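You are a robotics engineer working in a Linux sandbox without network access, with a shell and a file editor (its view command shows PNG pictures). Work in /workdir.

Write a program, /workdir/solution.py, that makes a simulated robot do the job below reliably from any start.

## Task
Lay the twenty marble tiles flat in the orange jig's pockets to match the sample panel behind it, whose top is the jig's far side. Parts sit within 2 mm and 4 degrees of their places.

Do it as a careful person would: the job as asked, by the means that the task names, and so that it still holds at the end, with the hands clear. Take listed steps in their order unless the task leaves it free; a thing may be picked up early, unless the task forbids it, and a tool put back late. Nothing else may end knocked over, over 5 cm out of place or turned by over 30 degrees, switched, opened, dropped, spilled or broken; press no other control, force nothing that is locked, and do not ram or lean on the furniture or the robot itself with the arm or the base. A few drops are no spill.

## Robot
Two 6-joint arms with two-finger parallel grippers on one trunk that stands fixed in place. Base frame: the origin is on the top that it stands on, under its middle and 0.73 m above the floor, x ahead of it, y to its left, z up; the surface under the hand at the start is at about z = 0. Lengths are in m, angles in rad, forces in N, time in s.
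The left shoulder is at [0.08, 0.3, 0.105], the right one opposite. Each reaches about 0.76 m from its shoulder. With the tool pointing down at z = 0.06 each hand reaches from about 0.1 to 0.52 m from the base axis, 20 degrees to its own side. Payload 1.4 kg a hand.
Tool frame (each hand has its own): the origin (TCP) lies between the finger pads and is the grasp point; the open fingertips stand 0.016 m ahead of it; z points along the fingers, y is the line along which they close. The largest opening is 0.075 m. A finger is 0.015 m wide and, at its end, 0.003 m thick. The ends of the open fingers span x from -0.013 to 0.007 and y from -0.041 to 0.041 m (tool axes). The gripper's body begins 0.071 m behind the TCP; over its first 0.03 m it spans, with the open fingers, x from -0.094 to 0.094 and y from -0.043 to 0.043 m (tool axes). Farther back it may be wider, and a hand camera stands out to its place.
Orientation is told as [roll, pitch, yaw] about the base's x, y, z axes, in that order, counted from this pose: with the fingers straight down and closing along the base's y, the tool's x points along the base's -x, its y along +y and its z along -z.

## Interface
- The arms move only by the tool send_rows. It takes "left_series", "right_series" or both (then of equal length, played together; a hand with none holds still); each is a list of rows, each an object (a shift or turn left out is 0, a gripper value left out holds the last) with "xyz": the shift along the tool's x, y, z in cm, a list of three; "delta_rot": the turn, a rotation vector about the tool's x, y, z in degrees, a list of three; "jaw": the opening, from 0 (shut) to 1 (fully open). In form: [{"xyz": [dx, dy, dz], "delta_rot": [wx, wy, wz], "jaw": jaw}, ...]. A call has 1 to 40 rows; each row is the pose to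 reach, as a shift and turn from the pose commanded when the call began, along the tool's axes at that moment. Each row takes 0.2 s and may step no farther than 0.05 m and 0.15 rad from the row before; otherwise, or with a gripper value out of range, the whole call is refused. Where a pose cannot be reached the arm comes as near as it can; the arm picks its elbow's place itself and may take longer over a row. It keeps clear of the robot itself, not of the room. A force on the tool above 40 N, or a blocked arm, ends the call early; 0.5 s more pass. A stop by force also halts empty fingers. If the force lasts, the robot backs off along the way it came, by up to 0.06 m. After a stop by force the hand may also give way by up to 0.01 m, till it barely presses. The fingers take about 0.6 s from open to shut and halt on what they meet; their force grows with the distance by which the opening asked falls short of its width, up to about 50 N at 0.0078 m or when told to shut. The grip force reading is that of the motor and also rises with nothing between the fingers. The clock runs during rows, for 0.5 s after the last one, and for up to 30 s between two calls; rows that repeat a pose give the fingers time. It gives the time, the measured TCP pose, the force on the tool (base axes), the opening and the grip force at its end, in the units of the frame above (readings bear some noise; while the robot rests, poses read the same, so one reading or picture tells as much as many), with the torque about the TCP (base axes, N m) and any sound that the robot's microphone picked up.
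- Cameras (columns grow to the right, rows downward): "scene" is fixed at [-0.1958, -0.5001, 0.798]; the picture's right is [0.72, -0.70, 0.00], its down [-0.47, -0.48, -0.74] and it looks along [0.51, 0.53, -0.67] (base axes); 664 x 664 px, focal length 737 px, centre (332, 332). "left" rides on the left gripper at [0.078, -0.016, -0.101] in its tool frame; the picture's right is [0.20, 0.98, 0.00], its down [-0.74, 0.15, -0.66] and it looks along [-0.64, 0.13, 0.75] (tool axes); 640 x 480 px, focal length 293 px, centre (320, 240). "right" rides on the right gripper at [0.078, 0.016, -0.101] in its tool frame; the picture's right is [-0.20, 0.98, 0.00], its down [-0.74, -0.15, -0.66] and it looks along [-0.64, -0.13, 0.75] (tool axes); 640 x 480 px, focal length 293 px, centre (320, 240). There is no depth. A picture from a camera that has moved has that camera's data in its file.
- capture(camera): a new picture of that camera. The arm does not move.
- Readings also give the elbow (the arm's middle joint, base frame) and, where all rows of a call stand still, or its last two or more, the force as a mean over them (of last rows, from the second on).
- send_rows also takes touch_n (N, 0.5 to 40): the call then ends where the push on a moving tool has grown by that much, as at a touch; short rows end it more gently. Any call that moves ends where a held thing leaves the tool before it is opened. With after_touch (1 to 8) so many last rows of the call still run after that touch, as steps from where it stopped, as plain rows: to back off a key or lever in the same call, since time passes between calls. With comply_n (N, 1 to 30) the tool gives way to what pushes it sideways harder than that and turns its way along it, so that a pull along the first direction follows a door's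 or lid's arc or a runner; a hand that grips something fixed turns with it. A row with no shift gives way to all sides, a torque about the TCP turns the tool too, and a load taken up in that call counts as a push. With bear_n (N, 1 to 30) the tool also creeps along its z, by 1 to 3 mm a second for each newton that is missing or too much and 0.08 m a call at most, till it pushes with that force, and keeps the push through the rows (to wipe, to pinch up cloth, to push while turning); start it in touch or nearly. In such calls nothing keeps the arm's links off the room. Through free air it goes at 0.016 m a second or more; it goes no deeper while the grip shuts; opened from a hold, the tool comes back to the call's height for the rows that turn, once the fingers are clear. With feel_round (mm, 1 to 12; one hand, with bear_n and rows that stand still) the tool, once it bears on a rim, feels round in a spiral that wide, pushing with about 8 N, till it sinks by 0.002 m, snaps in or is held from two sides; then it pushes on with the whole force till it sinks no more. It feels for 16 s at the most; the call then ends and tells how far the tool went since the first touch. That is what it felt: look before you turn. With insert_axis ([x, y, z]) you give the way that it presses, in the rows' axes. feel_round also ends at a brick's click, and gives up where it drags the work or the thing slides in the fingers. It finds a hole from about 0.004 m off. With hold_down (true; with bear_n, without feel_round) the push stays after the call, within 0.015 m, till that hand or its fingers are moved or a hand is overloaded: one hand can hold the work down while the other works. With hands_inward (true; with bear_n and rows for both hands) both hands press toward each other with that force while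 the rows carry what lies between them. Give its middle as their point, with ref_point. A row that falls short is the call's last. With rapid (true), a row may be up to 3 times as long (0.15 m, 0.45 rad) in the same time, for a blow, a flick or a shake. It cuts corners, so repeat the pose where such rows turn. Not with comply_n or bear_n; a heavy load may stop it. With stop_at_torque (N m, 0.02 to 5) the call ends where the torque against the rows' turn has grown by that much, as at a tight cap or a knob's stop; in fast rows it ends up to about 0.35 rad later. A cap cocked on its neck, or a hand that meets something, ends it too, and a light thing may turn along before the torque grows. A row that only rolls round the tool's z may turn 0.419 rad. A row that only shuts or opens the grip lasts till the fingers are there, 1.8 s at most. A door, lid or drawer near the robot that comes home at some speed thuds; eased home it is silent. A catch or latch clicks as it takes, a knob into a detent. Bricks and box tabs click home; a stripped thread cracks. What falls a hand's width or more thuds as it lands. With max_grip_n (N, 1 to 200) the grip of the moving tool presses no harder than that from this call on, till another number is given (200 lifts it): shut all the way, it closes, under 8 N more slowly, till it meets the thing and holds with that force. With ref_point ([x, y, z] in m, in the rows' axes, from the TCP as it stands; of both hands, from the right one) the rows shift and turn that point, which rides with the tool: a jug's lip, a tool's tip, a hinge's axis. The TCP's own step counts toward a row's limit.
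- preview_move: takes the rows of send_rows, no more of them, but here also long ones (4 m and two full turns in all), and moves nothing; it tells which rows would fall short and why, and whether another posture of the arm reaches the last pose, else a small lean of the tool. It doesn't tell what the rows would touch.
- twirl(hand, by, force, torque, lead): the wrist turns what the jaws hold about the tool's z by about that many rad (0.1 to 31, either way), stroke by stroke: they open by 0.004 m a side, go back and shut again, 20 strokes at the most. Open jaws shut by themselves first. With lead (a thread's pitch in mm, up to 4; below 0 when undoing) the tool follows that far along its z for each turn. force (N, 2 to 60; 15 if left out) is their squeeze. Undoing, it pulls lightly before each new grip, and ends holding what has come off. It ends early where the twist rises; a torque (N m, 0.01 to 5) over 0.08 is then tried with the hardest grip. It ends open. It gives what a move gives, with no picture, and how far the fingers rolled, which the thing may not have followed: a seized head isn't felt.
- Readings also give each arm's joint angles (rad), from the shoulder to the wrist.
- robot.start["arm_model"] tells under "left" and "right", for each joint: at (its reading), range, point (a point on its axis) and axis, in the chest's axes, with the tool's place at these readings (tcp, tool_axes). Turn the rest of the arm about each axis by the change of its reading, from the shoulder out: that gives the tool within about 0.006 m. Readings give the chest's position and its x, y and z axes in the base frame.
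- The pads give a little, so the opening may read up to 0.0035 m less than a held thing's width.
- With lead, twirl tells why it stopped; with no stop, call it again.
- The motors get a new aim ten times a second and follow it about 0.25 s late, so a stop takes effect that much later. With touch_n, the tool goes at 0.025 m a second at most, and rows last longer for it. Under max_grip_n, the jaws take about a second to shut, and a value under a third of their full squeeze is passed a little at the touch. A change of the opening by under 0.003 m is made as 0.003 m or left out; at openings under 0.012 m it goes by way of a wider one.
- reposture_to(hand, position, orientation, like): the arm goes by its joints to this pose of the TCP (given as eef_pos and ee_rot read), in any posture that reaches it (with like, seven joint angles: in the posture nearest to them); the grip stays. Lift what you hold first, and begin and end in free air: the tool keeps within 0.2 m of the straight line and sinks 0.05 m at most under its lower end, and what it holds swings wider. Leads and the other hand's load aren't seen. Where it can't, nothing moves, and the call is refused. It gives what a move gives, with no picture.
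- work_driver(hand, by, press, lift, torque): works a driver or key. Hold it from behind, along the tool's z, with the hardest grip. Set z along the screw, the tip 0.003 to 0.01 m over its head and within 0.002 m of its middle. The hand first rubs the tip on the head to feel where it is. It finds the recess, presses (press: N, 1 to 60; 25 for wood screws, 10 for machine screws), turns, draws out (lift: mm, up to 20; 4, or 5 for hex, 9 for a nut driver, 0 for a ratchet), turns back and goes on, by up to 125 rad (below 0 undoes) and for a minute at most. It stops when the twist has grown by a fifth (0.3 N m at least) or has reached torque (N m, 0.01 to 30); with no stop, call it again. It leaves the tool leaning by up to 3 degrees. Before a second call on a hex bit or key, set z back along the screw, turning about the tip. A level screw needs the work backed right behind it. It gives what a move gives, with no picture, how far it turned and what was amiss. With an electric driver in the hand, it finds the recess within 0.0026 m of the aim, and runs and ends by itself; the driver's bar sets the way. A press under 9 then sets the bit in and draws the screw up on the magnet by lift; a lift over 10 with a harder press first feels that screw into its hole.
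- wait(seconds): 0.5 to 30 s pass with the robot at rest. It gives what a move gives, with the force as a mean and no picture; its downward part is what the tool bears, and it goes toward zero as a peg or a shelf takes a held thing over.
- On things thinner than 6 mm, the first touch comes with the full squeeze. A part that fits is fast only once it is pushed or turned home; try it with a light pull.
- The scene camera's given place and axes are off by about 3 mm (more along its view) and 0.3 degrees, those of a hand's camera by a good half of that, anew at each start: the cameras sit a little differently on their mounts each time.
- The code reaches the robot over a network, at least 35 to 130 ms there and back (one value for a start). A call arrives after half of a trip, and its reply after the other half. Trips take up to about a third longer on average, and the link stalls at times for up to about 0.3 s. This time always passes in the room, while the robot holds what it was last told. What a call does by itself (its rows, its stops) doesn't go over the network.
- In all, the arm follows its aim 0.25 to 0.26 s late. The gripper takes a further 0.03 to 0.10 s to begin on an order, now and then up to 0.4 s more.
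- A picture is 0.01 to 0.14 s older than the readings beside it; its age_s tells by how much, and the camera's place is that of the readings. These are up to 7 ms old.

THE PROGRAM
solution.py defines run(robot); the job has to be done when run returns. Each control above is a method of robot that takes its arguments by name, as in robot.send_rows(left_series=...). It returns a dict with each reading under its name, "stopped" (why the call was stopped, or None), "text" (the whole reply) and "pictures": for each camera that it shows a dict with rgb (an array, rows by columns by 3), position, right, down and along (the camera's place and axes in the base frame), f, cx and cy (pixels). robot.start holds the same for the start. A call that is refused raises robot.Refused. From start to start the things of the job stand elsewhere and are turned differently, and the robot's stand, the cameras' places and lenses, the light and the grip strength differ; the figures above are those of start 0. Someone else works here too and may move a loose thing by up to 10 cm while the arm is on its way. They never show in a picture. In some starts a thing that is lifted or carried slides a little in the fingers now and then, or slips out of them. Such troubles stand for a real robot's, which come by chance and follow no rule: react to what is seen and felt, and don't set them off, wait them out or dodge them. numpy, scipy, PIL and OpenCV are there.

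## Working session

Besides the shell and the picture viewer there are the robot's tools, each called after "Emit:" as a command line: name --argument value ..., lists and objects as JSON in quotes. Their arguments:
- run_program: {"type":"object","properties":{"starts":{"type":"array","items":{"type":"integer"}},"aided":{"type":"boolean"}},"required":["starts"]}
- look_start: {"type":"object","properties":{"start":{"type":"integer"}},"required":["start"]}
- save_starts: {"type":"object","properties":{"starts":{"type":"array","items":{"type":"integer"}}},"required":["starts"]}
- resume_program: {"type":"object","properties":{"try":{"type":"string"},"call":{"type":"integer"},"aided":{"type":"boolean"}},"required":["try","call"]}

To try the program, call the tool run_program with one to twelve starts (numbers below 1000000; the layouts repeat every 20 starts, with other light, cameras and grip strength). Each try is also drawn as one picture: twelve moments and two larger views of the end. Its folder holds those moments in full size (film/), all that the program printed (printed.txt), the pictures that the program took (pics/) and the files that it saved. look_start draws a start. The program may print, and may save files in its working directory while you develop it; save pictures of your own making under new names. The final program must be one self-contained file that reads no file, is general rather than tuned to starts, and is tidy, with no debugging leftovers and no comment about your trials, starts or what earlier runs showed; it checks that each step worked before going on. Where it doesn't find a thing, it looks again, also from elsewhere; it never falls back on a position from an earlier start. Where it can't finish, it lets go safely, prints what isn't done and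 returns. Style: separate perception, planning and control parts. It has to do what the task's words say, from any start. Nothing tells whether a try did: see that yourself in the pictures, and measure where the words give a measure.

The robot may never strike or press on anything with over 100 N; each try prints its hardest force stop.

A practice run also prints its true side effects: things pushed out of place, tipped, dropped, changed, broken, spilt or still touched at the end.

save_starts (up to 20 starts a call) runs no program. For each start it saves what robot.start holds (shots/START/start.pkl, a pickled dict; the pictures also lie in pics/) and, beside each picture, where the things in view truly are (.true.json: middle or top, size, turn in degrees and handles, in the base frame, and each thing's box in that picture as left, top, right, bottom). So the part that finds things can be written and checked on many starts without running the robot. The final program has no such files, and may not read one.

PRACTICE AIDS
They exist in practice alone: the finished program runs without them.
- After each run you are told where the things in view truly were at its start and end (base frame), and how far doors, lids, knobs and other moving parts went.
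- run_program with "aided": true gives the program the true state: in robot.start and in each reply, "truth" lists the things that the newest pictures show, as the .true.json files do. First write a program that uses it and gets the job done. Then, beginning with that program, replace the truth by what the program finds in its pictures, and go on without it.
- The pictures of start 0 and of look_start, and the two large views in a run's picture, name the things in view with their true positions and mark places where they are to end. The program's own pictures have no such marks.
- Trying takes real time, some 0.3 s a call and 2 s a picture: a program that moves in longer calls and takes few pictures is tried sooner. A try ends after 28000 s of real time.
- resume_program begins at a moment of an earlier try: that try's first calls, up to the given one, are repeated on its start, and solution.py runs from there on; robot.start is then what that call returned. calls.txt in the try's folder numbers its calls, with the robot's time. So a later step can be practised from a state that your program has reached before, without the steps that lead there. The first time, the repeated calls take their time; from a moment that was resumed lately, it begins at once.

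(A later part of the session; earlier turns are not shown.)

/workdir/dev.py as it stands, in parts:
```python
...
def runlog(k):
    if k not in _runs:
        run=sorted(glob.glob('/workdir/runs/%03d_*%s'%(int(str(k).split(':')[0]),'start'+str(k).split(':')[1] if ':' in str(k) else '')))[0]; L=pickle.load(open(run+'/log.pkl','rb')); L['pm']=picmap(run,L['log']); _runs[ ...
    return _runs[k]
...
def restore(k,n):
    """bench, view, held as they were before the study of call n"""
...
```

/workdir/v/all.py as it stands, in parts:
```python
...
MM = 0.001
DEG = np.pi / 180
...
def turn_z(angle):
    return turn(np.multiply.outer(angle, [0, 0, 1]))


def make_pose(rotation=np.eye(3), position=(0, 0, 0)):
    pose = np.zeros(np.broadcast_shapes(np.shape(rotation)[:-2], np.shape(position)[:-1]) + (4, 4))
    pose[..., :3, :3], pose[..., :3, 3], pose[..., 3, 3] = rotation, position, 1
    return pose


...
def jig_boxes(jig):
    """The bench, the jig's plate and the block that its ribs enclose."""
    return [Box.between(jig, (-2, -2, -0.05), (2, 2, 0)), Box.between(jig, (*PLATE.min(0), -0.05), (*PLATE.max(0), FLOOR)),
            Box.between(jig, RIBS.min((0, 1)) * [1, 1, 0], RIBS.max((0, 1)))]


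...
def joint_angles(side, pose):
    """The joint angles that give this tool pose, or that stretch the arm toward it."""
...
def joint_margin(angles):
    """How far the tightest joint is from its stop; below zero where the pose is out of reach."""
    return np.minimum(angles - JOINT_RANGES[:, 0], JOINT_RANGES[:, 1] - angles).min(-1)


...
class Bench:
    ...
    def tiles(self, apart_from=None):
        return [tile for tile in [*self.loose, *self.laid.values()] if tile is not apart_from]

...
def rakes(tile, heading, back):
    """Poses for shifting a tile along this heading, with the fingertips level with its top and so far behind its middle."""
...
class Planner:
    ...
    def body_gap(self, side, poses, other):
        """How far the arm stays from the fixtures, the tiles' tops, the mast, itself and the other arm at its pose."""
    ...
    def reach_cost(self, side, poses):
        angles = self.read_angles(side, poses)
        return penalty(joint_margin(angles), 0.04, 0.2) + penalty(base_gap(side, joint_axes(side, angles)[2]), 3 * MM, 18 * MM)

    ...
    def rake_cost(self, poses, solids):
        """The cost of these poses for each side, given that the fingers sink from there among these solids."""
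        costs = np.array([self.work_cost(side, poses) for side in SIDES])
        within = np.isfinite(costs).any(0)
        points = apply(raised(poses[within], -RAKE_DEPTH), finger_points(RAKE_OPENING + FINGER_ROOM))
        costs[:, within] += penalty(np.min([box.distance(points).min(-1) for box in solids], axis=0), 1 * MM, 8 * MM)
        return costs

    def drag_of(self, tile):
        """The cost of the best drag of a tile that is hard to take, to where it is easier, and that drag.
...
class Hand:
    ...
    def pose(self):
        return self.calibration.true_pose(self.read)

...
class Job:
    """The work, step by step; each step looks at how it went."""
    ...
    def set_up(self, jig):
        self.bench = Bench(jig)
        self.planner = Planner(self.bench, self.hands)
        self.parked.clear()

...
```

```bash
cd /workdir; grep -n -A22 "^\[648 " runs/022_start39/printed.txt | cut -c1-220 | head -40; echo ------; grep -n -B8 -A8 "SETBACK the left camera" runs/022_start46/printed.txt | cut -c1-220; echo -----; awk '/^\[7[2-9][0-9] /' runs/022_start36/printed.txt | cut -c1-200 | head -70; cat t40.py; cat t21.py
```

```text
------
341-[665 1038s]    look inn [0.1, 0.5, -0.6, 0.0, 0.1, 0.1] jig 907/0.96 meas 0 loose 1 
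342-[665 1038s]      doubt 9:-0.5
343-[665 1038s]   laid 19 seating -0.5 [-0.8, 1.0, 2.6, 11.5, 0.0, -0.0]
344-[667 1044s]    look inn [0.0, 1.2, -0.3, -0.2, -0.0, 0.1] jig 749/0.95 meas 0 loose 1 
345-[667 1044s] PICK left red [27, 27, 15] [0.677, 0.236, 0.008] yaw 11 tilt 0 w 27 tilt 40 rim False pocket 4
346-[670 1055s]    look inn [-0.5, -0.1, 2.2, -0.0, -0.0, -0.0] jig 711/0.95 meas 1 loose 1 
347-[676 1061s]    look inn [0.0, 0.0, 0.0, 0.0, 0.0, 0.0] jig 711/0.95 meas 0 loose 1 
348-[683 1079s]    look inn [0.0, -0.6, 0.7, -0.1, -0.0, -0.0] jig 839/0.83 meas None loose 0 held 0.94/0.00 [0.0, -1.3, 0.5, 0.4, -0.2, -0.1]
349:[683 1079s] SETBACK the left camera's picture doesn't match the jig
350-Setback: the left camera's picture doesn't match the jig
351-[685 1091s]    look inn [1.7, -0.7, 1.4, -0.1, 0.6, -0.0] jig 341/0.96 meas 0 loose 0 held 0.94/0.51 [-0.1, -0.5, 0.9, 0.2, -0.1, 0.0]
352-[690 1098s] PUT red [27, 27, 15] [0.392, 0.21, 0.007] yaw 20 tilt 0
353-[690 1098s] PICK left red [27, 27, 15] [0.392, 0.21, 0.007] yaw 20 tilt 0 w 27 tilt 0 rim True pocket 4
354-[692 1101s]    look inn [-0.8, 0.0, -0.5, 0.1, -0.1, 0.0] jig 228/0.99 meas 1 loose 1 
355-[695 1104s]    look inn [-0.2, -0.3, 0.5, 0.1, -0.0, 0.0] jig 228/0.99 meas 1 loose 1 
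356-[701 1112s] LAY 4
357-[703 1114s]    look inn [-0.2, 1.3, -1.2, -0.4, -0.2, -0.0] jig 834/0.98 meas 0 loose 0 held 0.89/0.60 [-0.1, -0.7, -0.0, 0.1, 3.3, 0.1]
-----
[720 1188s]    look inn [0.3, -0.2, -0.6, 0.0, 0.0, -0.0] jig 752/0.95 meas 0 loose 1 
[720 1188s]      doubt 6:+0.3
[720 1188s]   laid 19 seating 0.3 [-0.0, 0.4, 0.0, 0.0, 0.0, 0.0]
[720 1188s] DRAG right yellow [27, 27, 15] [0.667, -0.115, 0.008] yaw 15 tilt 0 [-0.06  0.    0.  ] tilt 45 tip [7. 1.]
[722 1196s]    look inn [-1.0, -0.6, 3.0, -0.0, 0.3, 0.0] jig 752/0.95 meas 1 loose 1 
[722 1196s]      doubt 6:+0.3
[730 1209s]    look inn [0.0, -0.0, 0.0, -0.0, -0.0, 0.0] jig 752/0.95 meas 0 loose 0 
[730 1209s]      doubt 6:+0.3
[730 1209s] SEARCH []
[732 1216s]    look inn [-0.0, -0.0, -0.0, -0.0, 0.0, -0.0] jig 352/0.86 meas 1 loose 1 
[732 1216s] DRAG right yellow [27, 27, 15] [0.667, -0.113, 0.008] yaw 16 tilt 0 [-0.06  0.    0.  ] tilt 45 tip [7. 1.]
[734 1225s]    look inn [-0.8, -0.5, 2.7, -0.1, 0.3, 0.0] jig 352/0.86 meas 1 loose 1 
[734 1225s]      doubt 6:+0.3
[741 1238s]    look inn [-0.2, -0.1, -0.1, -0.0, 0.0, 0.0] jig 352/0.86 meas 0 loose 0 
[741 1238s]      doubt 6:+0.3
[741 1238s] SEARCH []
[743 1245s]    look inn [-0.0, -0.0, -0.0, -0.0, 0.0, -0.0] jig 352/0.84 meas 1 loose 1 
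[743 1245s] DRAG right yellow [27, 27, 15] [0.668, -0.114, 0.008] yaw 16 tilt 0 [-0.06  0.    0.  ] tilt 45 tip [7. 1.]
[745 1254s]    look inn [-0.6, -0.4, 2.0, 0.0, 0.3, 0.0] jig 352/0.84 meas 1 loose 1 
[745 1254s]      doubt 6:+0.3
[754 1267s]    look inn [0.3, 0.2, 0.0, -0.1, 0.0, 0.1] jig 352/0.84 meas 0 loose 0 
[754 1267s]      doubt 6:+0.3
[754 1267s] SEARCH []
[756 1274s]    look inn [-0.0, -0.0, -0.0, -0.0, 0.0, -0.0] jig 352/0.84 meas 1 loose 1 
[756 1274s] DRAG right yellow [27, 27, 15] [0.668, -0.114, 0.008] yaw 16 tilt 0 [-0.06  0.    0.  ] tilt 45 tip [7. 1.]
[758 1284s]    look inn [-0.3, -0.2, 1.2, -0.0, 0.2, 0.0] jig 352/0.84 meas 1 loose 1 
[758 1284s]      doubt 6:+0.3
[766 1297s]    look inn [-0.4, -0.2, 0.1, -0.0, -0.1, -0.0] jig 352/0.84 meas 1 loose 1 
[766 1297s]      doubt 6:+0.3
[766 1297s] SETBACK a yellow tile didn't slide
[766 1297s] DRAG right yellow [27, 27, 15] [0.659, -0.117, 0.007] yaw 16 tilt 0 [-0.06  0.    0.  ] tilt 45 tip [24.  1.]
[768 1300s]    look inn [0.4, 0.2, -0.4, -0.0, 0.2, -0.0] jig 352/0.84 meas 1 loose 1 
[768 1300s]      doubt 6:+0.3
[775 1312s]    look inn [-0.3, -0.2, 1.2, -0.1, 0.1, 0.0] jig 352/0.84 meas 1 loose 1 
[775 1312s]      doubt 6:+0.3
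[775 1312s] PICK right yellow [27, 27, 15] [0.609, -0.13, 0.007] yaw 17 tilt 0 w 27 tilt 30 rim False pocket 9
[777 1315s]    look inn [0.1, 0.0, -0.7, 0.0, -0.0, -0.0] jig 203/0.87 meas 1 loose 1 
[777 1315s]      doubt 6:+0.3
[781 1320s]    look inn [-0.0, -0.0, 0.5, -0.0, 0.2, -0.0] jig 203/0.87 meas 1 loose 1 
[781 1320s]      doubt 6:+0.3
[789 1337s]    look inn [0.5, 0.1, -0.3, -0.1, 0.1, -0.2] jig 268/0.80 meas 0 loose 0 held 1.00/0.51 [0.7, -1.2, 1.0, -0.4, -0.3, 0.0]
[789 1337s]      doubt 6:-0.2
[793 1345s] PUT yellow [27, 27, 15] [0.381, -0.109, 0.008] yaw 120 tilt 0
[795 1352s]    look inn [1.4, 0.2, -1.3, -0.3, 0.1, 0.1] jig 687/0.99 meas 0 loose 1 
[795 1352s]      doubt 6:+1.6
[797 1360s]    look inn [0.6, -0.2, -1.0, 0.0, 0.1, 0.0] jig 764/0.95 meas 0 loose 1 
[797 1360s]      doubt 6:+2.4
[799 1365s]    look inn [0.3, 0.7, -0.1, 0.2, -0.2, -0.0] jig 672/0.98 meas 1 loose 1 
[799 1365s] PICK right yellow [27, 27, 15] [0.381, -0.111, 0.007] yaw 120 tilt 0 w 27 tilt 5 rim True pocket 9
# pictures at given calls with the known loose tiles (magenta) and the measured ones (yellow)
from dev import *
ims=[]
for a in sys.argv[1:]:
    k,n=a.split(','); n=int(n)
    b,v,held,s,cam=restore(k,n)
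    before=[t.moved_to(t.pose.copy(),None) for t in b.loose]
    orig=b.tiles_in; got=[]
    def ti(*x):
        got[:]=orig(*x); return list(got)
    b.tiles_in=ti
    m=b.study(v,held)
    im=canvas(v,1)
    for t in before:
        if v.is_near(t.xy): draw_tile(im,v,t,1)
    for t in got: draw_tile(im,v,t,1,(0,255,255) if m and t in m else (0,0,255))
    print(a,[(t.colour,(t.xy*1000).round().tolist(),t.seen,round(t.support,2),round(float(t.match),2),bool(m and t in m)) for t in got if not(m and t in m)])
    im=im[:360,40:600].copy(); cv2.putText(im,a,(5,20),0,.7,(255,0,255),2); ims.append(im)
sheet(ims,3)
# per-call listing: python t21.py RUN a b
from dev import *
L=runlog(sys.argv[1])
prev=None
for n in range(int(sys.argv[2]),int(sys.argv[3])+1):
    name,kw,r=L['log'][n-1]
    if name!='send_rows':
        print(n,name,[ (x['name'].split()[0],np.round(np.array(x['centre'])*1000,1).tolist(),x.get('yaw'),x.get('tilt')) for x in r.get('truth',[]) if 'marble' in x['name'] and (x['centre'][2]>.0165 or x.get('tilt',0)>1)] if isinstance(r,dict) else r); continue
    s='left' if 'left_series' in kw else 'right'; rows=kw[s+'_series']
    print(n,s[0],len(rows),'cmd',np.round(np.array(rows[-1]['xyz'])*10,1),np.round(rows[-1]['delta_rot'],1),rows[-1].get('jaw'),'pos',np.round(np.array(r[s+'_eef_pos'])*1000,1),np.round(np.array(r[s+'_ee_rot'])/DEG,1),'F',r[s+'_ft_force'],'w',r[s+'_gripper_width'],r[s+'_gripper_force'],r['stopped'] or '')
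```

```bash
cd /workdir; cat parts/e_plan.py
```

```text
# ======================================================================================
# Planning
# ======================================================================================

POCKET_DEPTH = 3.6 * MM
FINGER_ROOM = 7 * MM
RAKE_OPENING, RAKE_DEPTH, DRAG_LENGTH = 12 * MM, 10 * MM, 60 * MM
RELAY_COST, DRAG_COST, HOPELESS = 5.0, 14.0, 45.0
QUARTER_TURNS = np.arange(4) * np.pi / 2
SMALL_TILTS, ALL_TILTS = np.arange(-20, 21, 5) * DEG, np.arange(-40, 41, 5) * DEG

Move = namedtuple("Move", "side tile grasp pocket by_rim")
Drag = namedtuple("Drag", "side tile rake shift")


def tool_poses(tile, yaws, tilts, depths):
    """Tool poses in a tile's frame, by yaw and tilt, with the fingertips so deep under its top."""
    rotation = turn_z(yaws[:, None]) @ turn_y(tilts) @ TOOL_DOWN
    return make_pose(rotation, np.multiply.outer(tile.half[2] - depths, [0, 0, 1]) - rotation @ [0, 0, TIP])


def rim_grasps(tile):
    """A tile that goes into the jig is held by its top rim, so that the fingers stay above its neighbours."""
    return tool_poses(tile, QUARTER_TURNS, SMALL_TILTS, POCKET_DEPTH)


def deep_grasps(tile):
    return tool_poses(tile, QUARTER_TURNS, ALL_TILTS, 11 * MM - TIP_HALF_WIDTH * np.abs(np.sin(ALL_TILTS)))


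def level_grasps(tile):
    """Grasps that close level on a tile that lies anyhow, by heading and then by place, depth and tilt."""
    axes = [axis for axis, length in zip(tile.pose[:3, :3].T, tile.size) if length > TILE_HEIGHT and abs(axis[2]) < 0.72]
    headings = make_pose(turn_z(np.add.outer([np.arctan2(y, x) for x, y, _ in axes], QUARTER_TURNS[1::2]).ravel()), [*tile.xy, 0])
    tips = list(itertools.product(np.arange(-15, 16, 5) * MM, [0], tile.corners()[:, 2].max() - np.arange(3, 22, 1.5) * MM))
    tools = make_pose(turn_y(SMALL_TILTS[::2]) @ TOOL_DOWN, np.array(tips)[:, None]) @ make_pose(position=(0, 0, -TIP))
    return inverse(tile.pose) @ headings[:, None] @ tools.reshape(-1, 4, 4)


def hold_cost(tile, grasps):
    """The cost of pads that cover little of the tile, meet it askew or off its middle, or can't put it down flat."""
    pad = np.array(list(itertools.product((-4 * MM, 0, 4 * MM), (-1, 1), TIP - np.arange(0.5, 8) * MM)))
    inside = np.array([tile.distance(apply(tile.pose @ turned, pad * [1, grip_width(tile, turned[0]) / 2 - 5 * MM, 1])) < 0
                       for turned in grasps])
    cover = np.minimum(inside[..., pad[:, 1] < 0].mean(-1), inside[..., pad[:, 1] > 0].mean(-1))
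    skew, slant = np.arccos(np.clip([np.abs(grasps[..., :3, 1]).max(-1), np.abs(grasps[..., tile.half.argmin(), 2])], 0, 1))
    offset = np.linalg.norm(apply(tile.pose @ grasps, [0, 0, TIP])[..., :2] - tile.xy, axis=-1)
    return 3 * penalty(cover, 0.25, 0.9) + (skew / (10 * DEG)) ** 2 + (slant / (30 * DEG)) ** 2 + (offset / (10 * MM)) ** 2


def nips(tile):
    """Poses in which the closing fingertips pass just over a laid tile's top."""
    return tool_poses(tile, QUARTER_TURNS, ALL_TILTS, -1.3 * MM - TIP_HALF_WIDTH * np.abs(np.sin(ALL_TILTS)))


def rakes(tile, heading, back):
    """Poses for shifting a tile along this heading, with the fingertips level with its top and so far behind its middle."""
    angles = itertools.product(range(0, 360, 15), (10, 25, 35, 45, 52, 60), range(0, 360, 45))
    poses = make_pose(Rotation.from_euler("ZYZ", list(angles), degrees=True).as_matrix() @ TOOL_DOWN)
    points = finger_points(RAKE_OPENING)
    ahead, aside, up = np.moveaxis(apply(poses, points), -1, 0)
    low = up < up.min(1, keepdims=True) + 4 * MM
    poses[:, :3, 3] = np.c_[-back - ahead.max(1, where=low, initial=-1), -aside.mean(1, where=low), tile.half[2] - up.min(1)]
    return make_pose(turn_z(heading)) @ poses[points[up.argmin(1), 2] > TIP - MM]


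def grip_width(tile, grasp):
    return tile.size[np.abs(grasp[:3, 1]).argmax()]


def penalty(value, least, ample):
    """Nothing for an ample value, rising to two at the least one, and endless below that."""
    return np.where(value < least, np.inf, 2 * np.clip((ample - value) / (ample - least), 0, 1) ** 2)


def cheapest(choices):
    """Of pairs of a cost and a choice, the cheapest choice that isn't hopeless, or None."""
    return min((pair for pair in choices if pair[0] < HOPELESS), key=lambda pair: pair[0], default=(0, None))[1]


def lowest(poses, points):
    return apply(poses, points)[..., 2].min(-1)


def folded_pose(side, swing, radius=0.22, height=0.13):
    """A pose with the arm drawn in and swung to this angle."""
    return make_pose(turn_z(swing), ARM_BASES[side] * [1, 1, 0]) @ make_pose(TOOL_DOWN, (radius, 0, height))


class Planner:
    """Chooses moves, grasps, viewpoints and routes. Costs are endless for what can't be done."""

    def __init__(self, bench, hands):
        self.bench, self.hands = bench, hands
        self.shunned = []
        self.parking = {side: self.parking_pose(side) for side in SIDES}

    # ---- Costs of poses

    def body_gap(self, side, poses, other):
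        """How far the arm stays from the fixtures, the tiles' tops, the mast, itself and the other arm at its pose."""
        arm = arm_spheres(side, poses)
        moving, hand = arm[..., MOVING_SPHERES, :], arm[..., HAND_SPHERES, :]
        gaps = [(box.distance(moving[..., :3]) - moving[..., 3]).min(-1) for box in self.bench.fixtures]
        tops = np.where(over_jig(self.bench.jig, hand[..., :2]), LAID_TOP, TILE_HEIGHT)
        gaps += [sphere_gap(moving, MAST), sphere_gap(hand, arm[..., UPPER_ARM_SPHERES, :]) + 5 * MM,
                 sphere_gap(moving, arm_spheres(other_side(side), other)) - 15 * MM,
                 (hand[..., 2] - hand[..., 3] - tops).min(-1) + 5 * MM]
        return np.min(gaps, axis=0)

    def read_angles(self, side, poses):
        return joint_angles(side, poses) - self.hands[side].calibration.joint_offsets()

    def reach_cost(self, side, poses):
        angles = self.read_angles(side, poses)
        return penalty(joint_margin(angles), 0.04, 0.2) + penalty(base_gap(side, joint_axes(side, angles)[2]), 3 * MM, 18 * MM)

    def pose_cost(self, side, poses):
        cost = self.reach_cost(side, poses)
        within = np.isfinite(cost)
        if within.any():
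            cost[within] += penalty(self.body_gap(side, poses[within], self.parking[other_side(side)]), 5 * MM, 30 * MM)
        for pose in (pose for whose, pose in self.shunned if whose == side):
            cost += 6 * np.exp(-np.sum(((poses - pose)[..., :3, :] / [0.4, 0.4, 0.4, 0.04]) ** 2, axis=(-1, -2)))
        return cost

    def work_cost(self, side, poses, rough=False):
        """The cost of coming straight down to these poses; a rough one heeds the joints alone."""
        cost = self.reach_cost if rough else self.pose_cost
        tilts = np.arccos(np.clip(-poses[..., 2, 2], -1, 1))
        return np.maximum(cost(side, poses), cost(side, raised(poses, 0.03))) + (tilts / (17 * DEG)) ** 2

    def finger_cost(self, tile, grasps):
        """The cost of the open fingers' nearness to other things, for grasps that are grouped by heading."""
        solids = [other for other in self.bench.tiles(tile) if np.linalg.norm(other.xy - tile.xy) < 0.12]
        solids += self.bench.fixtures + jig_boxes(self.bench.jig)
        points = np.array([apply(tile.pose @ turned, finger_points(grip_width(tile, turned[0]) + 2 * FINGER_ROOM))
                           for turned in grasps])
        return penalty(np.min([box.distance(points).min(-1) for box in solids], axis=0), 0.5 * MM, 5 * MM)

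    def grasp_cost(self, tile, grasps):
        """The cost of taking the tile with these grasps, for each side."""
        return np.array([self.work_cost(side, tile.pose @ grasps) for side in SIDES]) + self.finger_cost(tile, grasps)

    def pocket_cost(self, pocket):
        """The cost of laying this pocket's tile, for each side and rim grasp."""
        tile = self.bench.proper_tile(pocket)
        return np.array([self.work_cost(side, tile.alike(tile.pose)[:, None, None] @ rim_grasps(tile)).min(0) for side in SIDES])

    # ---- Moves

    def next_move(self, active):
        """The best move or drag that brings a tile from the bench toward an empty pocket, or None."""
        moves, free = [], [pocket for pocket in self.bench.empty_pockets() if not self.bench.is_covered(pocket)]
        for colour in TILE_SIZES:
            tiles = [tile for tile in self.bench.loose if tile.colour == colour and not tile.is_stray]
            pockets = [pocket for pocket in free if self.bench.pattern[pocket] == colour]
            if tiles and pockets:
                laying = {pocket: self.pocket_cost(pocket) for pocket in pockets}
                table = [self.moves_of(tile, laying) for tile in tiles]
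                chosen = linear_sum_assignment(np.minimum([[cost for cost, _ in row] for row in table], 1e3))
                moves += [table[row][column] for row, column in zip(*chosen)]
        if all(cost > DRAG_COST for cost, _ in moves):
            moves += [self.drag_of(move.tile) for _, move in moves]
        return cheapest((cost + 1.5 * (move.side != active), move) for cost, move in moves if move)

    def moves_of(self, tile, laying):
        """For each pocket, the cost of the best move of this tile toward it, and that move."""
        rim, deep = rim_grasps(tile), deep_grasps(tile)
        by_rim, by_deep = self.grasp_cost(tile, rim), self.grasp_cost(tile, deep)
        moves = []
        for pocket, costs in laying.items():
            relay = RELAY_COST + np.minimum(costs.min((1, 2), keepdims=True), 1) + costs.min()
            ways = (by_rim + costs, rim), (by_deep + relay, deep), (by_rim + relay + 2, rim)
            cost, grasps = min(ways, key=lambda way: way[0].min())
            side, quarter, tilt = np.unravel_index(cost.argmin(), cost.shape)
            length = np.linalg.norm(tile.xy - self.bench.proper_tile(pocket).xy)
            moves.append((cost.min() + 3 * length ** 2, Move(SIDES[side], tile, grasps[quarter, tilt], pocket, grasps is rim)))
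        return moves

    def next_rescue(self):
        """The best move that takes up a stray tile, the upper ones first, or None."""
        moves = []
        for tile in self.bench.strays():
            grasps = level_grasps(tile)
            cost = self.grasp_cost(tile, grasps) + hold_cost(tile, grasps)
            side, heading, best = np.unravel_index(cost.argmin(), cost.shape)
            pockets = [pocket for pocket in self.bench.empty_pockets() + POCKETS if self.bench.pattern[pocket] == tile.colour]
            moves.append((cost.min() - tile.pose[2, 3] / MM, Move(SIDES[side], tile, grasps[heading, best], pockets[0], False)))
        return cheapest(moves)

    def best_nip(self, tile, lengthwise):
        """The best nip along or across a laid tile: its cost, the side and the pose."""
        local = nips(tile)[int(lengthwise)::2].reshape(-1, 4, 4)
        costs = np.array([self.work_cost(side, tile.pose @ local) for side in SIDES])
        side, best = np.unravel_index(costs.argmin(), costs.shape)
        return costs.min(), SIDES[side], local[best]

    def rake_cost(self, poses, solids):
        """The cost of these poses for each side, given that the fingers sink from there among these solids."""
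        costs = np.array([self.work_cost(side, poses) for side in SIDES])
        within = np.isfinite(costs).any(0)
        points = apply(raised(poses[within], -RAKE_DEPTH), finger_points(RAKE_OPENING + FINGER_ROOM))
        costs[:, within] += penalty(np.min([box.distance(points).min(-1) for box in solids], axis=0), 1 * MM, 8 * MM)
        return costs

    def drag_of(self, tile):
        """The cost of the best drag of a tile that is hard to take, to where it is easier, and that drag.

        Fingertips that reach down behind the tile are surer of it than ones that only press on its top.
        """
        if self.grasp_cost(tile, deep_grasps(tile)).min() < DRAG_COST - RELAY_COST:
            return np.inf, None
        solids = self.bench.tiles(tile) + self.bench.fixtures + jig_boxes(self.bench.jig)[1:]
        best = np.inf, None
        for heading in np.arange(0, 360, 45) * DEG:
            way = turn_z(heading)[:, 0]
            path = tile.pose @ make_pose(position=np.outer(np.linspace(0.15, 1, 8), DRAG_LENGTH * way))
            there, swept = tile.moved_to(path[-1], None), apply(path, probes(tile.size)[2])
            if not self.bench.is_open(there.xy) or any(box.distance(swept).min() < 2 * MM for box in solids):
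                continue
            before, after = np.linalg.norm([tile.xy, there.xy] - self.bench.jig[:2, 3], axis=1)
            gain = min(self.grasp_cost(there, deep_grasps(there)).min(), 15) + 60 * (after - before) + 6 * abs(way[0] * way[1])
            for back, doubt in ((np.abs(way) @ tile.half + 4 * MM, 4), (0, 14)):
                local = rakes(tile, heading, back)
                costs = np.maximum(*(self.rake_cost(place @ local, solids) for place in (tile.pose, there.pose)))
                side, chosen = np.unravel_index(costs.argmin(), costs.shape)
                cost = DRAG_COST + (costs.min() + gain + doubt) / 2
                best = min(best, (cost, Drag(SIDES[side], tile, local[chosen], DRAG_LENGTH * way)), key=lambda entry: entry[0])
        return best

    def pocket_place(self, hand, pocket):
        """The pose in the pocket at which the held tile can best be laid, or None."""
        places = hand.load.alike(pocket_pose(self.bench.jig, pocket))
        poses = places @ inverse(hand.load.pose)
        cost = self.work_cost(hand.side, poses)
        cost[lowest(poses, finger_points(hand.opening)) < LAID_TOP - 8 * MM] = np.inf
        return places[cost.argmin()] if cost.min() < 6 + RELAY_COST else None

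    def ground_place(self, hand, pocket):
        """The pose on free ground from which the held tile can best go on to the pocket, or None.

        A tile that is held on its edge is tipped so far that it falls flat.
        """
        spots, room = self.bench.free_spots()
        tips = turn(np.outer([0, -44, 44, -136, 136], hand.load.pose[1, :3]) * DEG)
        tilts = np.arccos(np.clip(-tips[:, 2] @ hand.load.pose[2, :3], -1, 1))
        turns = (turn_z(np.arange(0, 360, 20)[:, None] * DEG) @ tips[tilts <= min(tilts[0], 52 * DEG)]).reshape(-1, 3, 3)
        heights = np.abs(turns[:, 2]) @ hand.load.half
        places = make_pose(turns, spots[:, None] + np.outer(heights, [0, 0, 1])).reshape(-1, 4, 4)
        cost = penalty(room, 35 * MM, 55 * MM) + 8 * np.sum((spots - pocket_pose(self.bench.jig, pocket)[:3, 3]) ** 2, axis=1)
        cost = np.add.outer(cost, 12 * (turns[:, 2, 2] < 0.99)).ravel()
        laying, rim = np.minimum(self.pocket_cost(pocket), 3 * RELAY_COST), rim_grasps(hand.load)
        for rough in (True, False):
            total = cost + self.work_cost(hand.side, places @ inverse(hand.load.pose), rough)
            places, cost, total = (values[np.isfinite(total)] for values in (places, cost, total))
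            if len(places) == 0:
                return None
            level = make_pose(turn_z(yaw_of(places)), places[:, :3, 3])
            picks = np.array([self.work_cost(side, level[:, None, None] @ rim, rough) for side in SIDES])
            total += (picks + laying[:, None]).min((0, 2, 3)).clip(0, 30)
            best = np.argsort(total)[:300]
            places, cost = places[best], cost[best]
        return places[0]

    # ---- Where to stand and look

    def parking_pose(self, side):
        poses = folded_pose(side, OUTWARD[side] * np.arange(70, -21, -10) * DEG)
        gaps = self.body_gap(side, poses, folded_pose(other_side(side), 0.0))
        return poses[np.argmax(np.minimum(gaps, 40 * MM))]

    def viewpoint(self, sides, target, distance, direction=(0, 0, -1), tried=()):
        """A side and a tool pose whose camera sees the target, along direction and unlike the tried views; or None."""
        yaws, tilts = np.arange(0, 360, 15) * DEG, np.arange(-60, 21, 10) * DEG
        rotations = (turn_z(yaws[:, None]) @ turn_y(tilts) @ TOOL_DOWN).reshape(-1, 3, 3)
        best = np.inf, None
        for side, stretch in itertools.product(sides, (1, 1.25, 1.5)):
            hand = self.hands[side]
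            ray = hand.mount[:3, :3] @ turn_x(17 * DEG)[:, 2]
            poses = make_pose(rotations, target - rotations @ (hand.mount[:3, 3] + stretch * distance * ray))
            cost = self.pose_cost(side, poses) + 4 * (1 - rotations @ ray @ direction) + 2 * (stretch - 1)
            cost += penalty(lowest(poses, finger_points(MAX_OPENING)) - self.carry_height(), 0, 20 * MM)
            cost += np.linalg.norm(poses[:, :3, 3] - hand.pose[:3, 3], axis=1)
            for eye in tried:
                cost += 3 * np.exp(-np.sum((apply(poses, hand.mount[:3, 3]) - eye) ** 2, axis=1) / (0.5 * distance) ** 2)
            if cost.min() < best[0]:
                best = cost.min(), (side, poses[cost.argmin()])
        return best[1]

    # ---- Routes

    def carry_height(self):
        return max([LAID_TOP] + [tile.corners()[:, 2].max() for tile in self.bench.loose]) + 14 * MM

    def hover(self, hand, pose):
        """The pose raised, if need be, till the load and the fingers at any opening clear all tiles."""
        outline = np.concatenate([hand.outline(), finger_points(MAX_OPENING)])
        return raised(pose, max(self.carry_height() - lowest(pose, outline), 0))

    def route(self, hand, goal):
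        """Poses that lead to the goal by way of the joints, clear of everything; None if there is no such way."""
        side, outline = hand.side, hand.outline()
        start, end = joint_angles(side, hand.pose), joint_angles(side, goal)
        ways = [[start, end]]
        for radius, height in ((0.3, 0.07), (0.22, 0.1), (0.3, 0.18)):
            def drawn_in(swing, twist):
                return np.r_[joint_angles(side, folded_pose(side, swing, radius, height))[:5], twist]
            ways += [[start, drawn_in(*(start + end)[[0, 5]] / 2), end], [start, drawn_in(*start[[0, 5]]), end],
                     [start, drawn_in(*end[[0, 5]]), end], [start, drawn_in(*start[[0, 5]]), drawn_in(*end[[0, 5]]), end]]
        best = 0.0, None
        for way in ways:
            poses = joint_axes(side, np.concatenate([np.linspace(a, b, 30) for a, b in zip(way, way[1:])]))[2]
            heights = lowest(poses, outline)
            level = np.linspace(heights[0], heights[-1], len(poses))
            poses = raised(poses, (level if len(way) == 2 else np.maximum(level, heights)) - heights)
            angles = self.read_angles(side, poses)
            gaps = np.min([self.body_gap(side, poses, self.hands[other_side(side)].pose),
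                           base_gap(side, joint_axes(side, angles)[2]) + 10 * MM, 0.15 * joint_margin(angles) + 18 * MM]
                          + [box.distance(apply(poses, outline)).min(-1) for box in self.bench.fixtures], axis=0)
            wanted = np.clip(min(gaps[0], gaps[-1]) - 2 * MM, -0.02, 0.025)
            if gaps.min() >= wanted:
                return poses
            if gaps.min() > best[0]:
                best = gaps.min(), poses
        return best[1]
```

```bash
cd /workdir; cat dev.py; grep -n -B6 -A6 "SETBACK the right camera" runs/022_start39/printed.txt | cut -c1-220; python t40.py 22:46,683 22:39,653 22:39,655 22:36,722 22:36,730 22:36,766; python t21.py 22:36 722 731
```

```text
import glob, json, pickle, sys, time
_src=''.join(open(f).read() for f in sorted(glob.glob('/workdir/parts/[a-y]_*.py')))
open('/workdir/v/all.py','w').write(_src)
exec(compile(_src,'/workdir/v/all.py','exec'))
np.set_printoptions(precision=2,suppress=True,linewidth=200)
def load(fn):
    p=json.load(open(fn[:-4]+'.json')); p={k:np.array(v) if isinstance(v,list) else v for k,v in p.items()}
    p['rgb']=cv2.imread(fn)[...,::-1].copy(); return p
def start(s): return pickle.load(open(f'/workdir/shots/{s}/start.pkl','rb'))
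def truth(s): return json.load(open(f'/workdir/shots/{s}/pics/000_scene.true.json'))['things']
def nominal(S):
    s=1 if S=='left' else -1
    T=np.eye(4); R=np.array([[0.2030*s,-0.7386,-0.6429],[0.9792,0.1531*s,0.1332*s],[0,-0.6565,0.7543]])
    U,_,V=np.linalg.svd(R); T[:3,:3]=U@V; T[:3,3]=[0.0776,-0.016*s,-0.1003]; return T
def canvas(view,k=1):
    im=np.clip(view.rgb[...,::-1],0,255).astype('u1')
    return cv2.resize(im,None,fx=k,fy=k,interpolation=cv2.INTER_CUBIC)
def draw_tile(im,view,t,k=1,col=(255,0,255)):
    c=(view.project(t.corners())+.5)*k-.5
    for i in range(8):
        for b in(1,2,4):
            if not i&b and (i&1 or b==1 or True):
                cv2.line(im,tuple(np.clip(c[i]*16,-1e5,1e5).astype(int)),tuple(np.clip(c[i|b]*16,-1e5,1e5).astype(int)),col if (i&1) else tuple(int(x*.6) for x in col),1,cv2.LINE_AA,4)
def draw_jig(im,view,jig,k=1,col=(255,255,0)):
    for s in RIBS:
        c=(view.project(apply(jig,s))+.5)*k-.5
        cv2.line(im,tuple(np.clip(c[0]*16,-1e5,1e5).astype(int)),tuple(np.clip(c[1]*16,-1e5,1e5).astype(int)),col,1,cv2.LINE_AA,4)
def labels(view):
    im=np.zeros(view.rgb.shape,'f4')
    for n,c in dict(green=(0,200,0),yellow=(0,255,255),red=(0,0,255),white=(255,255,255),orange=(0,130,255),wood=(90,60,40)).items():
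        im+=view.colours[n][...,None]*np.array(c,'f4')
    return np.clip(im*(.3+.7*view.clear[...,None]),0,255).astype('u1')
def sheet(ims,n,fn='/workdir/v/a.png'):
    ims=list(ims)
    while len(ims)%n: ims.append(np.zeros_like(ims[0]))
    cv2.imwrite(fn,np.vstack([np.hstack(ims[i:i+n]) for i in range(0,len(ims),n)]))
def picmap(run,log):
    fs=sorted((f for f in glob.glob(run+'/pics/*.png') if not f.split('/')[-1].startswith('000')),key=lambda f:int(f.split('/')[-1].split('_')[0]))
    ns=[i+1 for i,(n,kw,r) in enumerate(log) if n=='capture']
    return dict(zip(ns,fs))
_runs={}
def runlog(k):
    if k not in _runs:
        run=sorted(glob.glob('/workdir/runs/%03d_*%s'%(int(str(k).split(':')[0]),'start'+str(k).split(':')[1] if ':' in str(k) else '')))[0]; L=pickle.load(open(run+'/log.pkl','rb')); L['pm']=picmap(run,L['log']); _runs[k]=L
    return _runs[k]
def unpk(p):
    t=Tile(p[0],p[1].copy(),p[2][1],p[5] if len(p)>5 else None); t.prior=p[2]; t.support,t.seen=p[3:5]; return t
def restore(k,n):
    """bench, view, held as they were before the study of call n"""
    L=runlog(k); s=L['states'][n]; name,kw,r=L['log'][n-1]; cam=kw['camera']
    pic=dict(r['pictures'][cam]); pic['rgb']=cv2.imread(L['pm'][n])[...,::-1].copy()
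    b=Bench(s['jig']); b.pattern=s['pattern']; b.loose=[unpk(p) for p in s['loose']]; [b.mark_laid(k) for k in s['laid']]
    v=View(pic,*s['prior']); H=s['hands']
    if cam!='scene': v.cover_hand(H[cam]['mount'],H[cam]['opening'])
    v.cover_solids(b.fixtures,np.concatenate([MAST]+[arm_spheres(S,h['pose'])[HAND_SPHERES.stop if S==cam else 0:] for S,h in H.items()]))
    return b,v,(unpk(s['held']) if s['held'] else None),s,cam
def truths(k,n): return [x for x in runlog(k)['log'][n-1][2].get('truth',[]) if 'marble' in x['name']]
def crop(view,t,others=(),top=False,K=5,R=70,radius=1.5,label=''):
    im=canvas(view,K); draw_tile(im,view,t,K)
    m=measure_tile(view,t,list(others),top,radius)
    if m is not None:
        miss,_=edge_terms(view,*m[:3])
        for p,w,e in zip(m[1],m[3],miss): cv2.circle(im,tuple(((p+.5)*K-.5).astype(int)),2,(0,0,255) if w<=.2 else (0,255,255) if abs(e)>.9 else (255,0,0),-1)
    c=(view.project(t.pose[:3,3])*K).astype(int); im=cv2.copyMakeBorder(im,R*K,R*K,R*K,R*K,0)
    im=im[c[1]:c[1]+2*R*K,c[0]:c[0]+2*R*K].copy(); cv2.putText(im,f'{label} {t.seen}/{t.support:.2f}',(5,20),0,.7,(255,0,255),2); return im
349-[640 952s] PICK right yellow [27, 27, 15] [0.602, -0.019, 0.007] yaw -4 tilt 0 w 27 tilt 40 rim False pocket 9
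350-[643 963s]    look inn [-0.4, -0.0, 2.1, 0.2, 0.2, 0.0] jig 390/0.97 meas 1 loose 1 
351-[643 963s]      doubt 4:+1.4
352-[647 967s]    look inn [0.0, 0.0, 0.0, 0.0, 0.0, 0.0] jig 390/0.97 meas 0 loose 1 
353-[647 967s]      doubt 4:+1.4
354-[653 983s]    look inn [-0.1, 0.4, 0.5, -0.1, -0.1, 0.0] jig 473/0.81 meas None loose 0 held 0.84/0.00 [0.9, -0.9, 0.3, 0.5, 0.3, 0.1]
355:[653 983s] SETBACK the right camera's picture doesn't match the jig
356-Setback: the right camera's picture doesn't match the jig
357-[655 992s]    look inn [-1.3, -0.8, 0.2, 0.1, 0.2, 0.0] jig 582/0.70 meas None loose 0 held 0.95/0.00 [-0.8, -1.7, 0.3, -0.2, -0.1, 0.1]
358:[655 992s] SETBACK the right camera's picture doesn't match the jig
359-Setback: the right camera's picture doesn't match the jig
360-[657 1002s]    look inn [3.1, -0.5, -1.8, 0.2, 0.0, -0.2] jig 328/0.98 meas 0 loose 0 held 0.76/0.50 [-1.2, 1.3, 0.3, -0.5, -0.7, -0.1]
361-[657 1002s]      doubt 4:+1.4
362-[661 1009s] PUT yellow [27, 27, 15] [0.321, -0.009, 0.007] yaw -40 tilt 0
363-[661 1009s] PICK left yellow [27, 27, 15] [0.321, -0.009, 0.007] yaw -40 tilt 0 w 27 tilt 0 rim True pocket 9
364-[664 1021s]    look inn [-0.3, 1.6, -0.6, -0.0, -0.2, 0.0] jig 141/0.96 meas 1 loose 1 
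22:46,683 []
22:39,653 []
22:39,655 []
22:36,722 []
22:36,730 [('yellow', [612.0, -132.0], 49, np.float64(0.12), -0.24, False)]
22:36,766 [('yellow', [616.0, -130.0], 59, np.float64(0.22), -0.21, False)]
722 capture []
723 r 1 cmd [0. 0. 0.] [-0. -0. -0.] 0.16 pos [ 670.9 -119.3   61.9] [  1.2 -48.1  29.2] F [-4.5, -0.8, -1.3] w 0.0111 0.1 
724 r 5 cmd [15.9 -1.1 13.2] [ 0.2 -0.4  0.2] None pos [ 671.9 -120.7   41.8] [  1.1 -48.8  28.8] F [2.4, -0.2, 0.0] w 0.0111 0.1 
725 r 1 cmd [-2.   0.5 -2. ] [ 0.  -0.  -0.1] None pos [ 671.3 -120.6   42.7] [  1.2 -48.7  28.8] F [0.7, 0.1, 0.0] w 0.0111 0.2 
726 r 1 cmd [-1.7  0.  -1.4] [ 0.1 -0.1 -0.1] None pos [ 670.4 -120.3   44.5] [  1.2 -48.7  28.8] F [1.0, -0.6, 0.3] w 0.0111 0.0 
727 r 20 cmd [ 47.7  15.5 -33.8] [ 0.1 -0.  -0.1] None pos [ 613.1 -135.3   31.8] [  1.1 -48.5  28.8] F [2.9, 1.0, -0.9] w 0.0111 0.0 
728 r 8 cmd [-31.6   0.7 -28.2] [-0.   0.3  0.1] None pos [ 612.5 -135.9   71.6] [  1.1 -48.5  28.8] F [-0.2, 1.1, 0.1] w 0.0111 0.0 
729 r 1 cmd [0. 0. 0.] [-0.  0.  0.] 0.34666666666666673 pos [ 613.3 -135.9   75.4] [  0.7 -48.4  29. ] F [-0.7, -0.3, -0.5] w 0.0261 0.1 
730 capture []
731 r 27 cmd [ 346.4  -98.5 -495.8] [44.4 31.6 92.7] 1.0 pos [ 140.7 -519.   143.1] [  1.1  -3.3 -71.2] F [0.1, -0.3, 0.5] w 0.075 0.1 
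```

View /workdir/v/a.png

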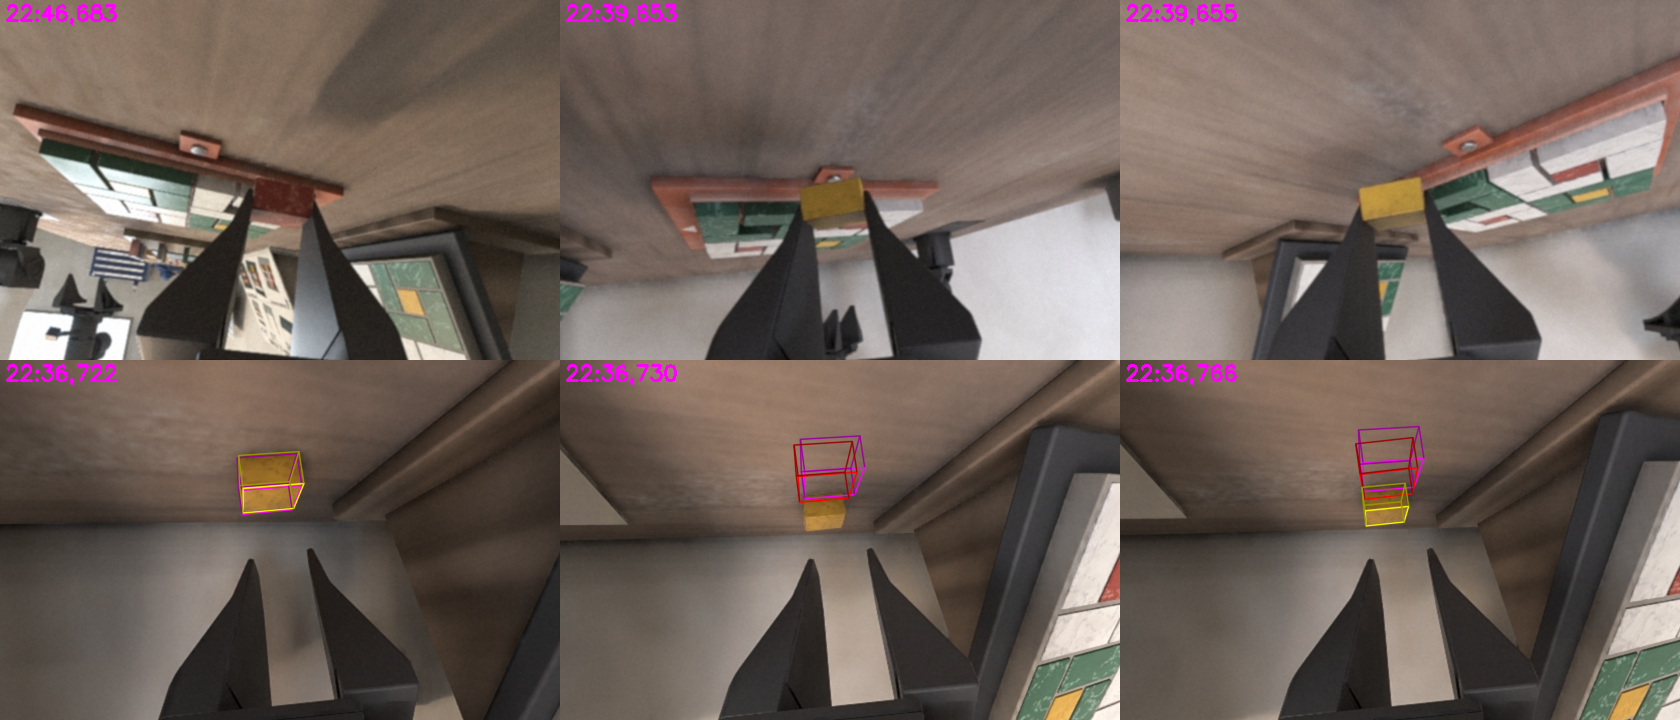

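```bash
cd /workdir; cat t19.py; cat t47.py; cat t50.py | head -60
```

```text
# offline planner test on scene pictures
from dev import *
J=pickle.load(open('v/jigs.pkl','rb'))
class R: pass
PAT=dict(zip(POCKETS,[dict(w='white',g='green',r='red',y='yellow')[c] for c in 'wwwwrggggyggggywwwwr']))
for s in (map(int,sys.argv[1:]) if sys.argv[1:] else range(20)):
    r=R(); r.start=start(s); job=Job(r); b=job.bench=Bench(J[s]); pl=job.planner=Planner(b,job.hands)
    t0=time.time(); job.study_scene(*job.scene_view(r.start)); n0=len(b.loose); t1=time.time()-t0
    T=[]
    for f in glob.glob(f'shots/{s}/pics/000_*.true.json'):
        for x in json.load(open(f))['things']:
            c=x['name'].split()[0]
            if c in TILE_SIZES and not any(np.linalg.norm(t.xy-x['centre'][:2])<.01 for t in T): T.append(Tile(c,make_pose(turn_z(x['yaw']*DEG),[*x['centre'][:2],.0075])))
    extra=[t for t in b.loose if not any(same_place(t,u) for u in T)]
    b.loose=T+extra; b.pattern=PAT; b.bare=b.open.copy(); n=len(b.loose)
    out=[];act='left';bad=[];t0=time.time()
    def go(h,goal):
        o=job.hands[other_side(h.side)]; o.read=pl.parking[o.side]; o.calibration.read=o.read; o.calibration.PLAY=0
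        rt=pl.route(h,pl.hover(h,goal))
        if rt is None: bad.append('noroute')
        elif len(rt)>30: bad.append(len(rt))
        h.read=pl.hover(h,goal); h.calibration.read=h.read
    for i in range(40):
        m=pl.next_move(act)
        if m is None: break
        if isinstance(m,Drag):
            out.append(f'<drag {m.side[0]} {round(np.arccos(-m.rake[2,2])/DEG)} {m.shift}>'); m.tile.pose=m.tile.pose@make_pose(position=m.shift); continue
        act=m.side; h=job.hands[act]; h.opening=grip_width(m.tile,m.grasp); go(h,m.tile.pose@m.grasp)
        h.load=Tile(m.tile.colour,inverse(m.grasp)); b.loose.remove(m.tile); tilt=round(np.arccos(-m.grasp[2,2])/DEG)
        c=pl.work_cost(act,(m.tile.pose@m.grasp)[None])[0]-(tilt/17)**2
        p=pl.pocket_place(h,m.pocket)
        if p is not None: b.mark_laid(m.pocket); out.append(f'{act[0]}{tilt or ""}'+('!' if c>1.5 else ''))
        else:
            p=pl.ground_place(h,m.pocket); out.append(f'[{act[0].upper()}{tilt}'+('!' if c>1.5 else '')+']')
            if p is None: out.append('NOROOM'); break
            b.loose.append(Tile(m.tile.colour,p))
        go(h,p@inverse(h.load.pose)); h.load=None
    print(s,'scene',n0,round(t1,1),'known',n,'laid',len(b.laid),' '.join(out),bad,'left',[(t.colour,t.xy.round(3).tolist(),round(yaw_of(t.pose)/DEG)) for t in b.loose],'park',[round(joint_angles(S,pl.parking[S])[0]/DEG) for S in SIDES],round(time.time()-t0),flush=True)
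# map of what the planner can do for a lone tile at each place
from dev import *
class R: pass
PAT=dict(zip(POCKETS,[dict(w='white',g='green',r='red',y='yellow')[c] for c in 'wwwwrggggyggggywwwwr']))
jy=float(sys.argv[1]); col=sys.argv[2]; step=float(sys.argv[3])
r=R(); r.start=start(0); job=Job(r); job.set_up(make_pose(position=(0.348,jy,0))); b=job.bench; pl=job.planner; b.pattern=PAT; b.bare=b.open.copy()
rng=np.random.default_rng(1); t0=time.time(); worst=0
ys=np.arange(float(sys.argv[6]),float(sys.argv[7]),-step)
print('      '+''.join('%-5d'%round(y*100) if k%5==0 else '' for k,y in enumerate(ys)))
for x in np.arange(float(sys.argv[4]),float(sys.argv[5]),-step):
    row=''
    for y in ys:
        t=Tile(col,make_pose(turn_z(rng.uniform(0,np.pi)),(x,y,.0075)))
        solids=b.fixtures+jig_boxes(b.jig)[1:]
        if min(s.distance(apply(t.pose,probes(t.size)[2])).min() for s in solids)<.003 or np.hypot(x,y)<.075: row+=' '; continue
        if not b.is_open(t.xy): row+='o'; continue
        b.loose=[t]
        c=pl.grasp_cost(t,deep_grasps(t)).min()
        if c<9: row+='.'; continue
        t1=time.time(); cost,d=pl.drag_of(t); worst=max(worst,time.time()-t1)
        row+='+' if c+6<cost else ('X' if cost>=HOPELESS else ('0123456' if np.linalg.norm(apply(d.rake,[0,0,TIP])[:2])>.014 else 'abcdefg')[round(np.arccos(min(1,-d.rake[2,2]))/DEG)//10])
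    print('%5.2f '%x+row,flush=True)
print(time.time()-t0,worst)
from dev import *
class R: pass
PAT=dict(zip(POCKETS,[dict(w='white',g='green',r='red',y='yellow')[c] for c in 'wwwwrggggyggggywwwwr']))
r=R(); r.start=start(0); job=Job(r); job.set_up(make_pose(position=(0.348,0.05,0))); b=job.bench; pl=job.planner; b.pattern=PAT
h=job.hands['left']; t=Tile('red',make_pose(position=(.4,.3,.0075))); h.load=Tile('red',inverse(rim_grasps(t)[0,4]),GRIP_SPREAD)
print(pl.ground_place(h,POCKETS[4]))
```

```bash
cd /workdir; cat > t51.py <<'E'
from dev import *
class R: pass
b,v,held,s,cam=restore('22:36',720)
r=R(); r.start=runlog('22:36')['start']; job=Job(r); job.set_up(b.jig); job.bench=job.planner.bench=b; pl=job.planner
t=b.loose[0]; print(t.pose[:3,3], b.jig[:3,3])
solids=b.tiles(t)+b.fixtures+jig_boxes(b.jig)[1:]
for hd in (135,180,225):
    way=turn_z(hd*DEG)[:,0]; back=np.abs(way)@t.half+4*MM
    local=rakes(t,hd*DEG,back); P=t.pose@local
    rc=pl.reach_cost('right',P); ok=np.isfinite(rc)
    tilts=np.round(np.arccos(-P[:,2,2])/DEG)
    print(hd,'reach ok',ok.sum(),'of',len(P), sorted(set(tilts[ok])))
    bg=pl.body_gap('right',P,pl.parking['left'])
    jm=joint_margin(joint_angles('right',P))
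    for i in np.argsort(-jm)[:6]: print('   ',tilts[i],'jm %.2f'%jm[i],'gap %.3f'%bg[i],joint_angles('right',P[i]), pl.rake_cost(P[i:i+1],solids)[1], pl.rake_cost((t.pose@make_pose(position=.06*way)@local[i:i+1]),solids)[1])
print(pl.drag_of(t)[0])
E
python t51.py; timeout 550 python t47.py 0.05 red 0.02 0.73 0.55 0.5 -0.4
```

```text
[ 0.67 -0.12  0.01] [0.34 0.05 0.  ]
135 reach ok 79 of 1056 [np.float64(35.0), np.float64(45.0), np.float64(52.0), np.float64(60.0)]
    60.0 jm 0.86 gap -0.037 [ 0.26  0.85  1.36 -0.1   0.23  0.92] [inf] [inf]
    60.0 jm 0.85 gap -0.023 [ 0.28  0.86  1.35 -0.1  -0.25 -0.93] [inf] [inf]
    60.0 jm 0.84 gap -0.003 [ 0.21  0.87  1.34 -0.11  0.04 -0.76] [inf] [inf]
    60.0 jm 0.83 gap -0.014 [ 0.32  0.87  1.33 -0.11 -0.06  0.75] [inf] [inf]
    60.0 jm 0.78 gap -0.030 [0.19 0.88 1.28 0.01 0.5  1.11] [inf] [inf]
    60.0 jm 0.76 gap -0.020 [ 0.26  0.89  1.26 -0.06 -0.   -0.  ] [inf] [inf]
180 reach ok 76 of 1056 [np.float64(35.0), np.float64(45.0), np.float64(52.0), np.float64(60.0)]
    60.0 jm 0.83 gap -0.018 [ 0.29  0.87  1.33 -0.09  0.2   0.9 ] [inf] [inf]
    60.0 jm 0.82 gap -0.033 [ 0.32  0.87  1.32 -0.08 -0.28 -0.95] [inf] [inf]
    60.0 jm 0.81 gap -0.008 [ 0.25  0.88  1.31 -0.1   0.01 -0.78] [inf] [inf]
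    60.0 jm 0.79 gap -0.025 [ 0.36  0.89  1.29 -0.09 -0.09  0.73] [inf] [inf]
    60.0 jm 0.77 gap -0.020 [ 0.3   0.89  1.27 -0.06 -0.04 -0.02] [inf] [inf]
    60.0 jm 0.76 gap -0.027 [0.22 0.9  1.26 0.01 0.48 1.09] [inf] [inf]
225 reach ok 78 of 1056 [np.float64(35.0), np.float64(45.0), np.float64(52.0), np.float64(60.0)]
    60.0 jm 0.85 gap -0.020 [ 0.33  0.86  1.35 -0.11  0.16  0.88] [inf] [inf]
    60.0 jm 0.84 gap -0.026 [ 0.35  0.86  1.34 -0.08 -0.31 -0.97] [inf] [inf]
    60.0 jm 0.84 gap -0.014 [ 0.28  0.87  1.34 -0.11 -0.02 -0.8 ] [inf] [inf]
    60.0 jm 0.80 gap -0.040 [ 0.4   0.88  1.3  -0.09 -0.12  0.72] [inf] [inf]
    60.0 jm 0.78 gap -0.014 [ 0.26  0.89  1.28 -0.01  0.45  1.06] [inf] [inf]
    60.0 jm 0.74 gap -0.020 [ 0.35  0.9   1.24 -0.05 -0.08 -0.05] [inf] [inf]
26.04129633284155
      50   40   30   20   10   0    -10  -20  -30  
 0.73                                              
 0.71 g5ee5e4eded5deff              XXXXXXXXXXXXXXX
 0.69 f5544343333.345f              ffXeXXXXXXXXXXX
 0.67 6+4.......333.44              ee44efXXXXXXXXX
 0.65 54...3........34              44.4ee         
 0.63 4.............3.              43.444         
 0.61 4.............22              ....33         
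 0.59 ................              2.....         
 0.57 .2..............              ......         
76.07349371910095 1.5161147117614746
```

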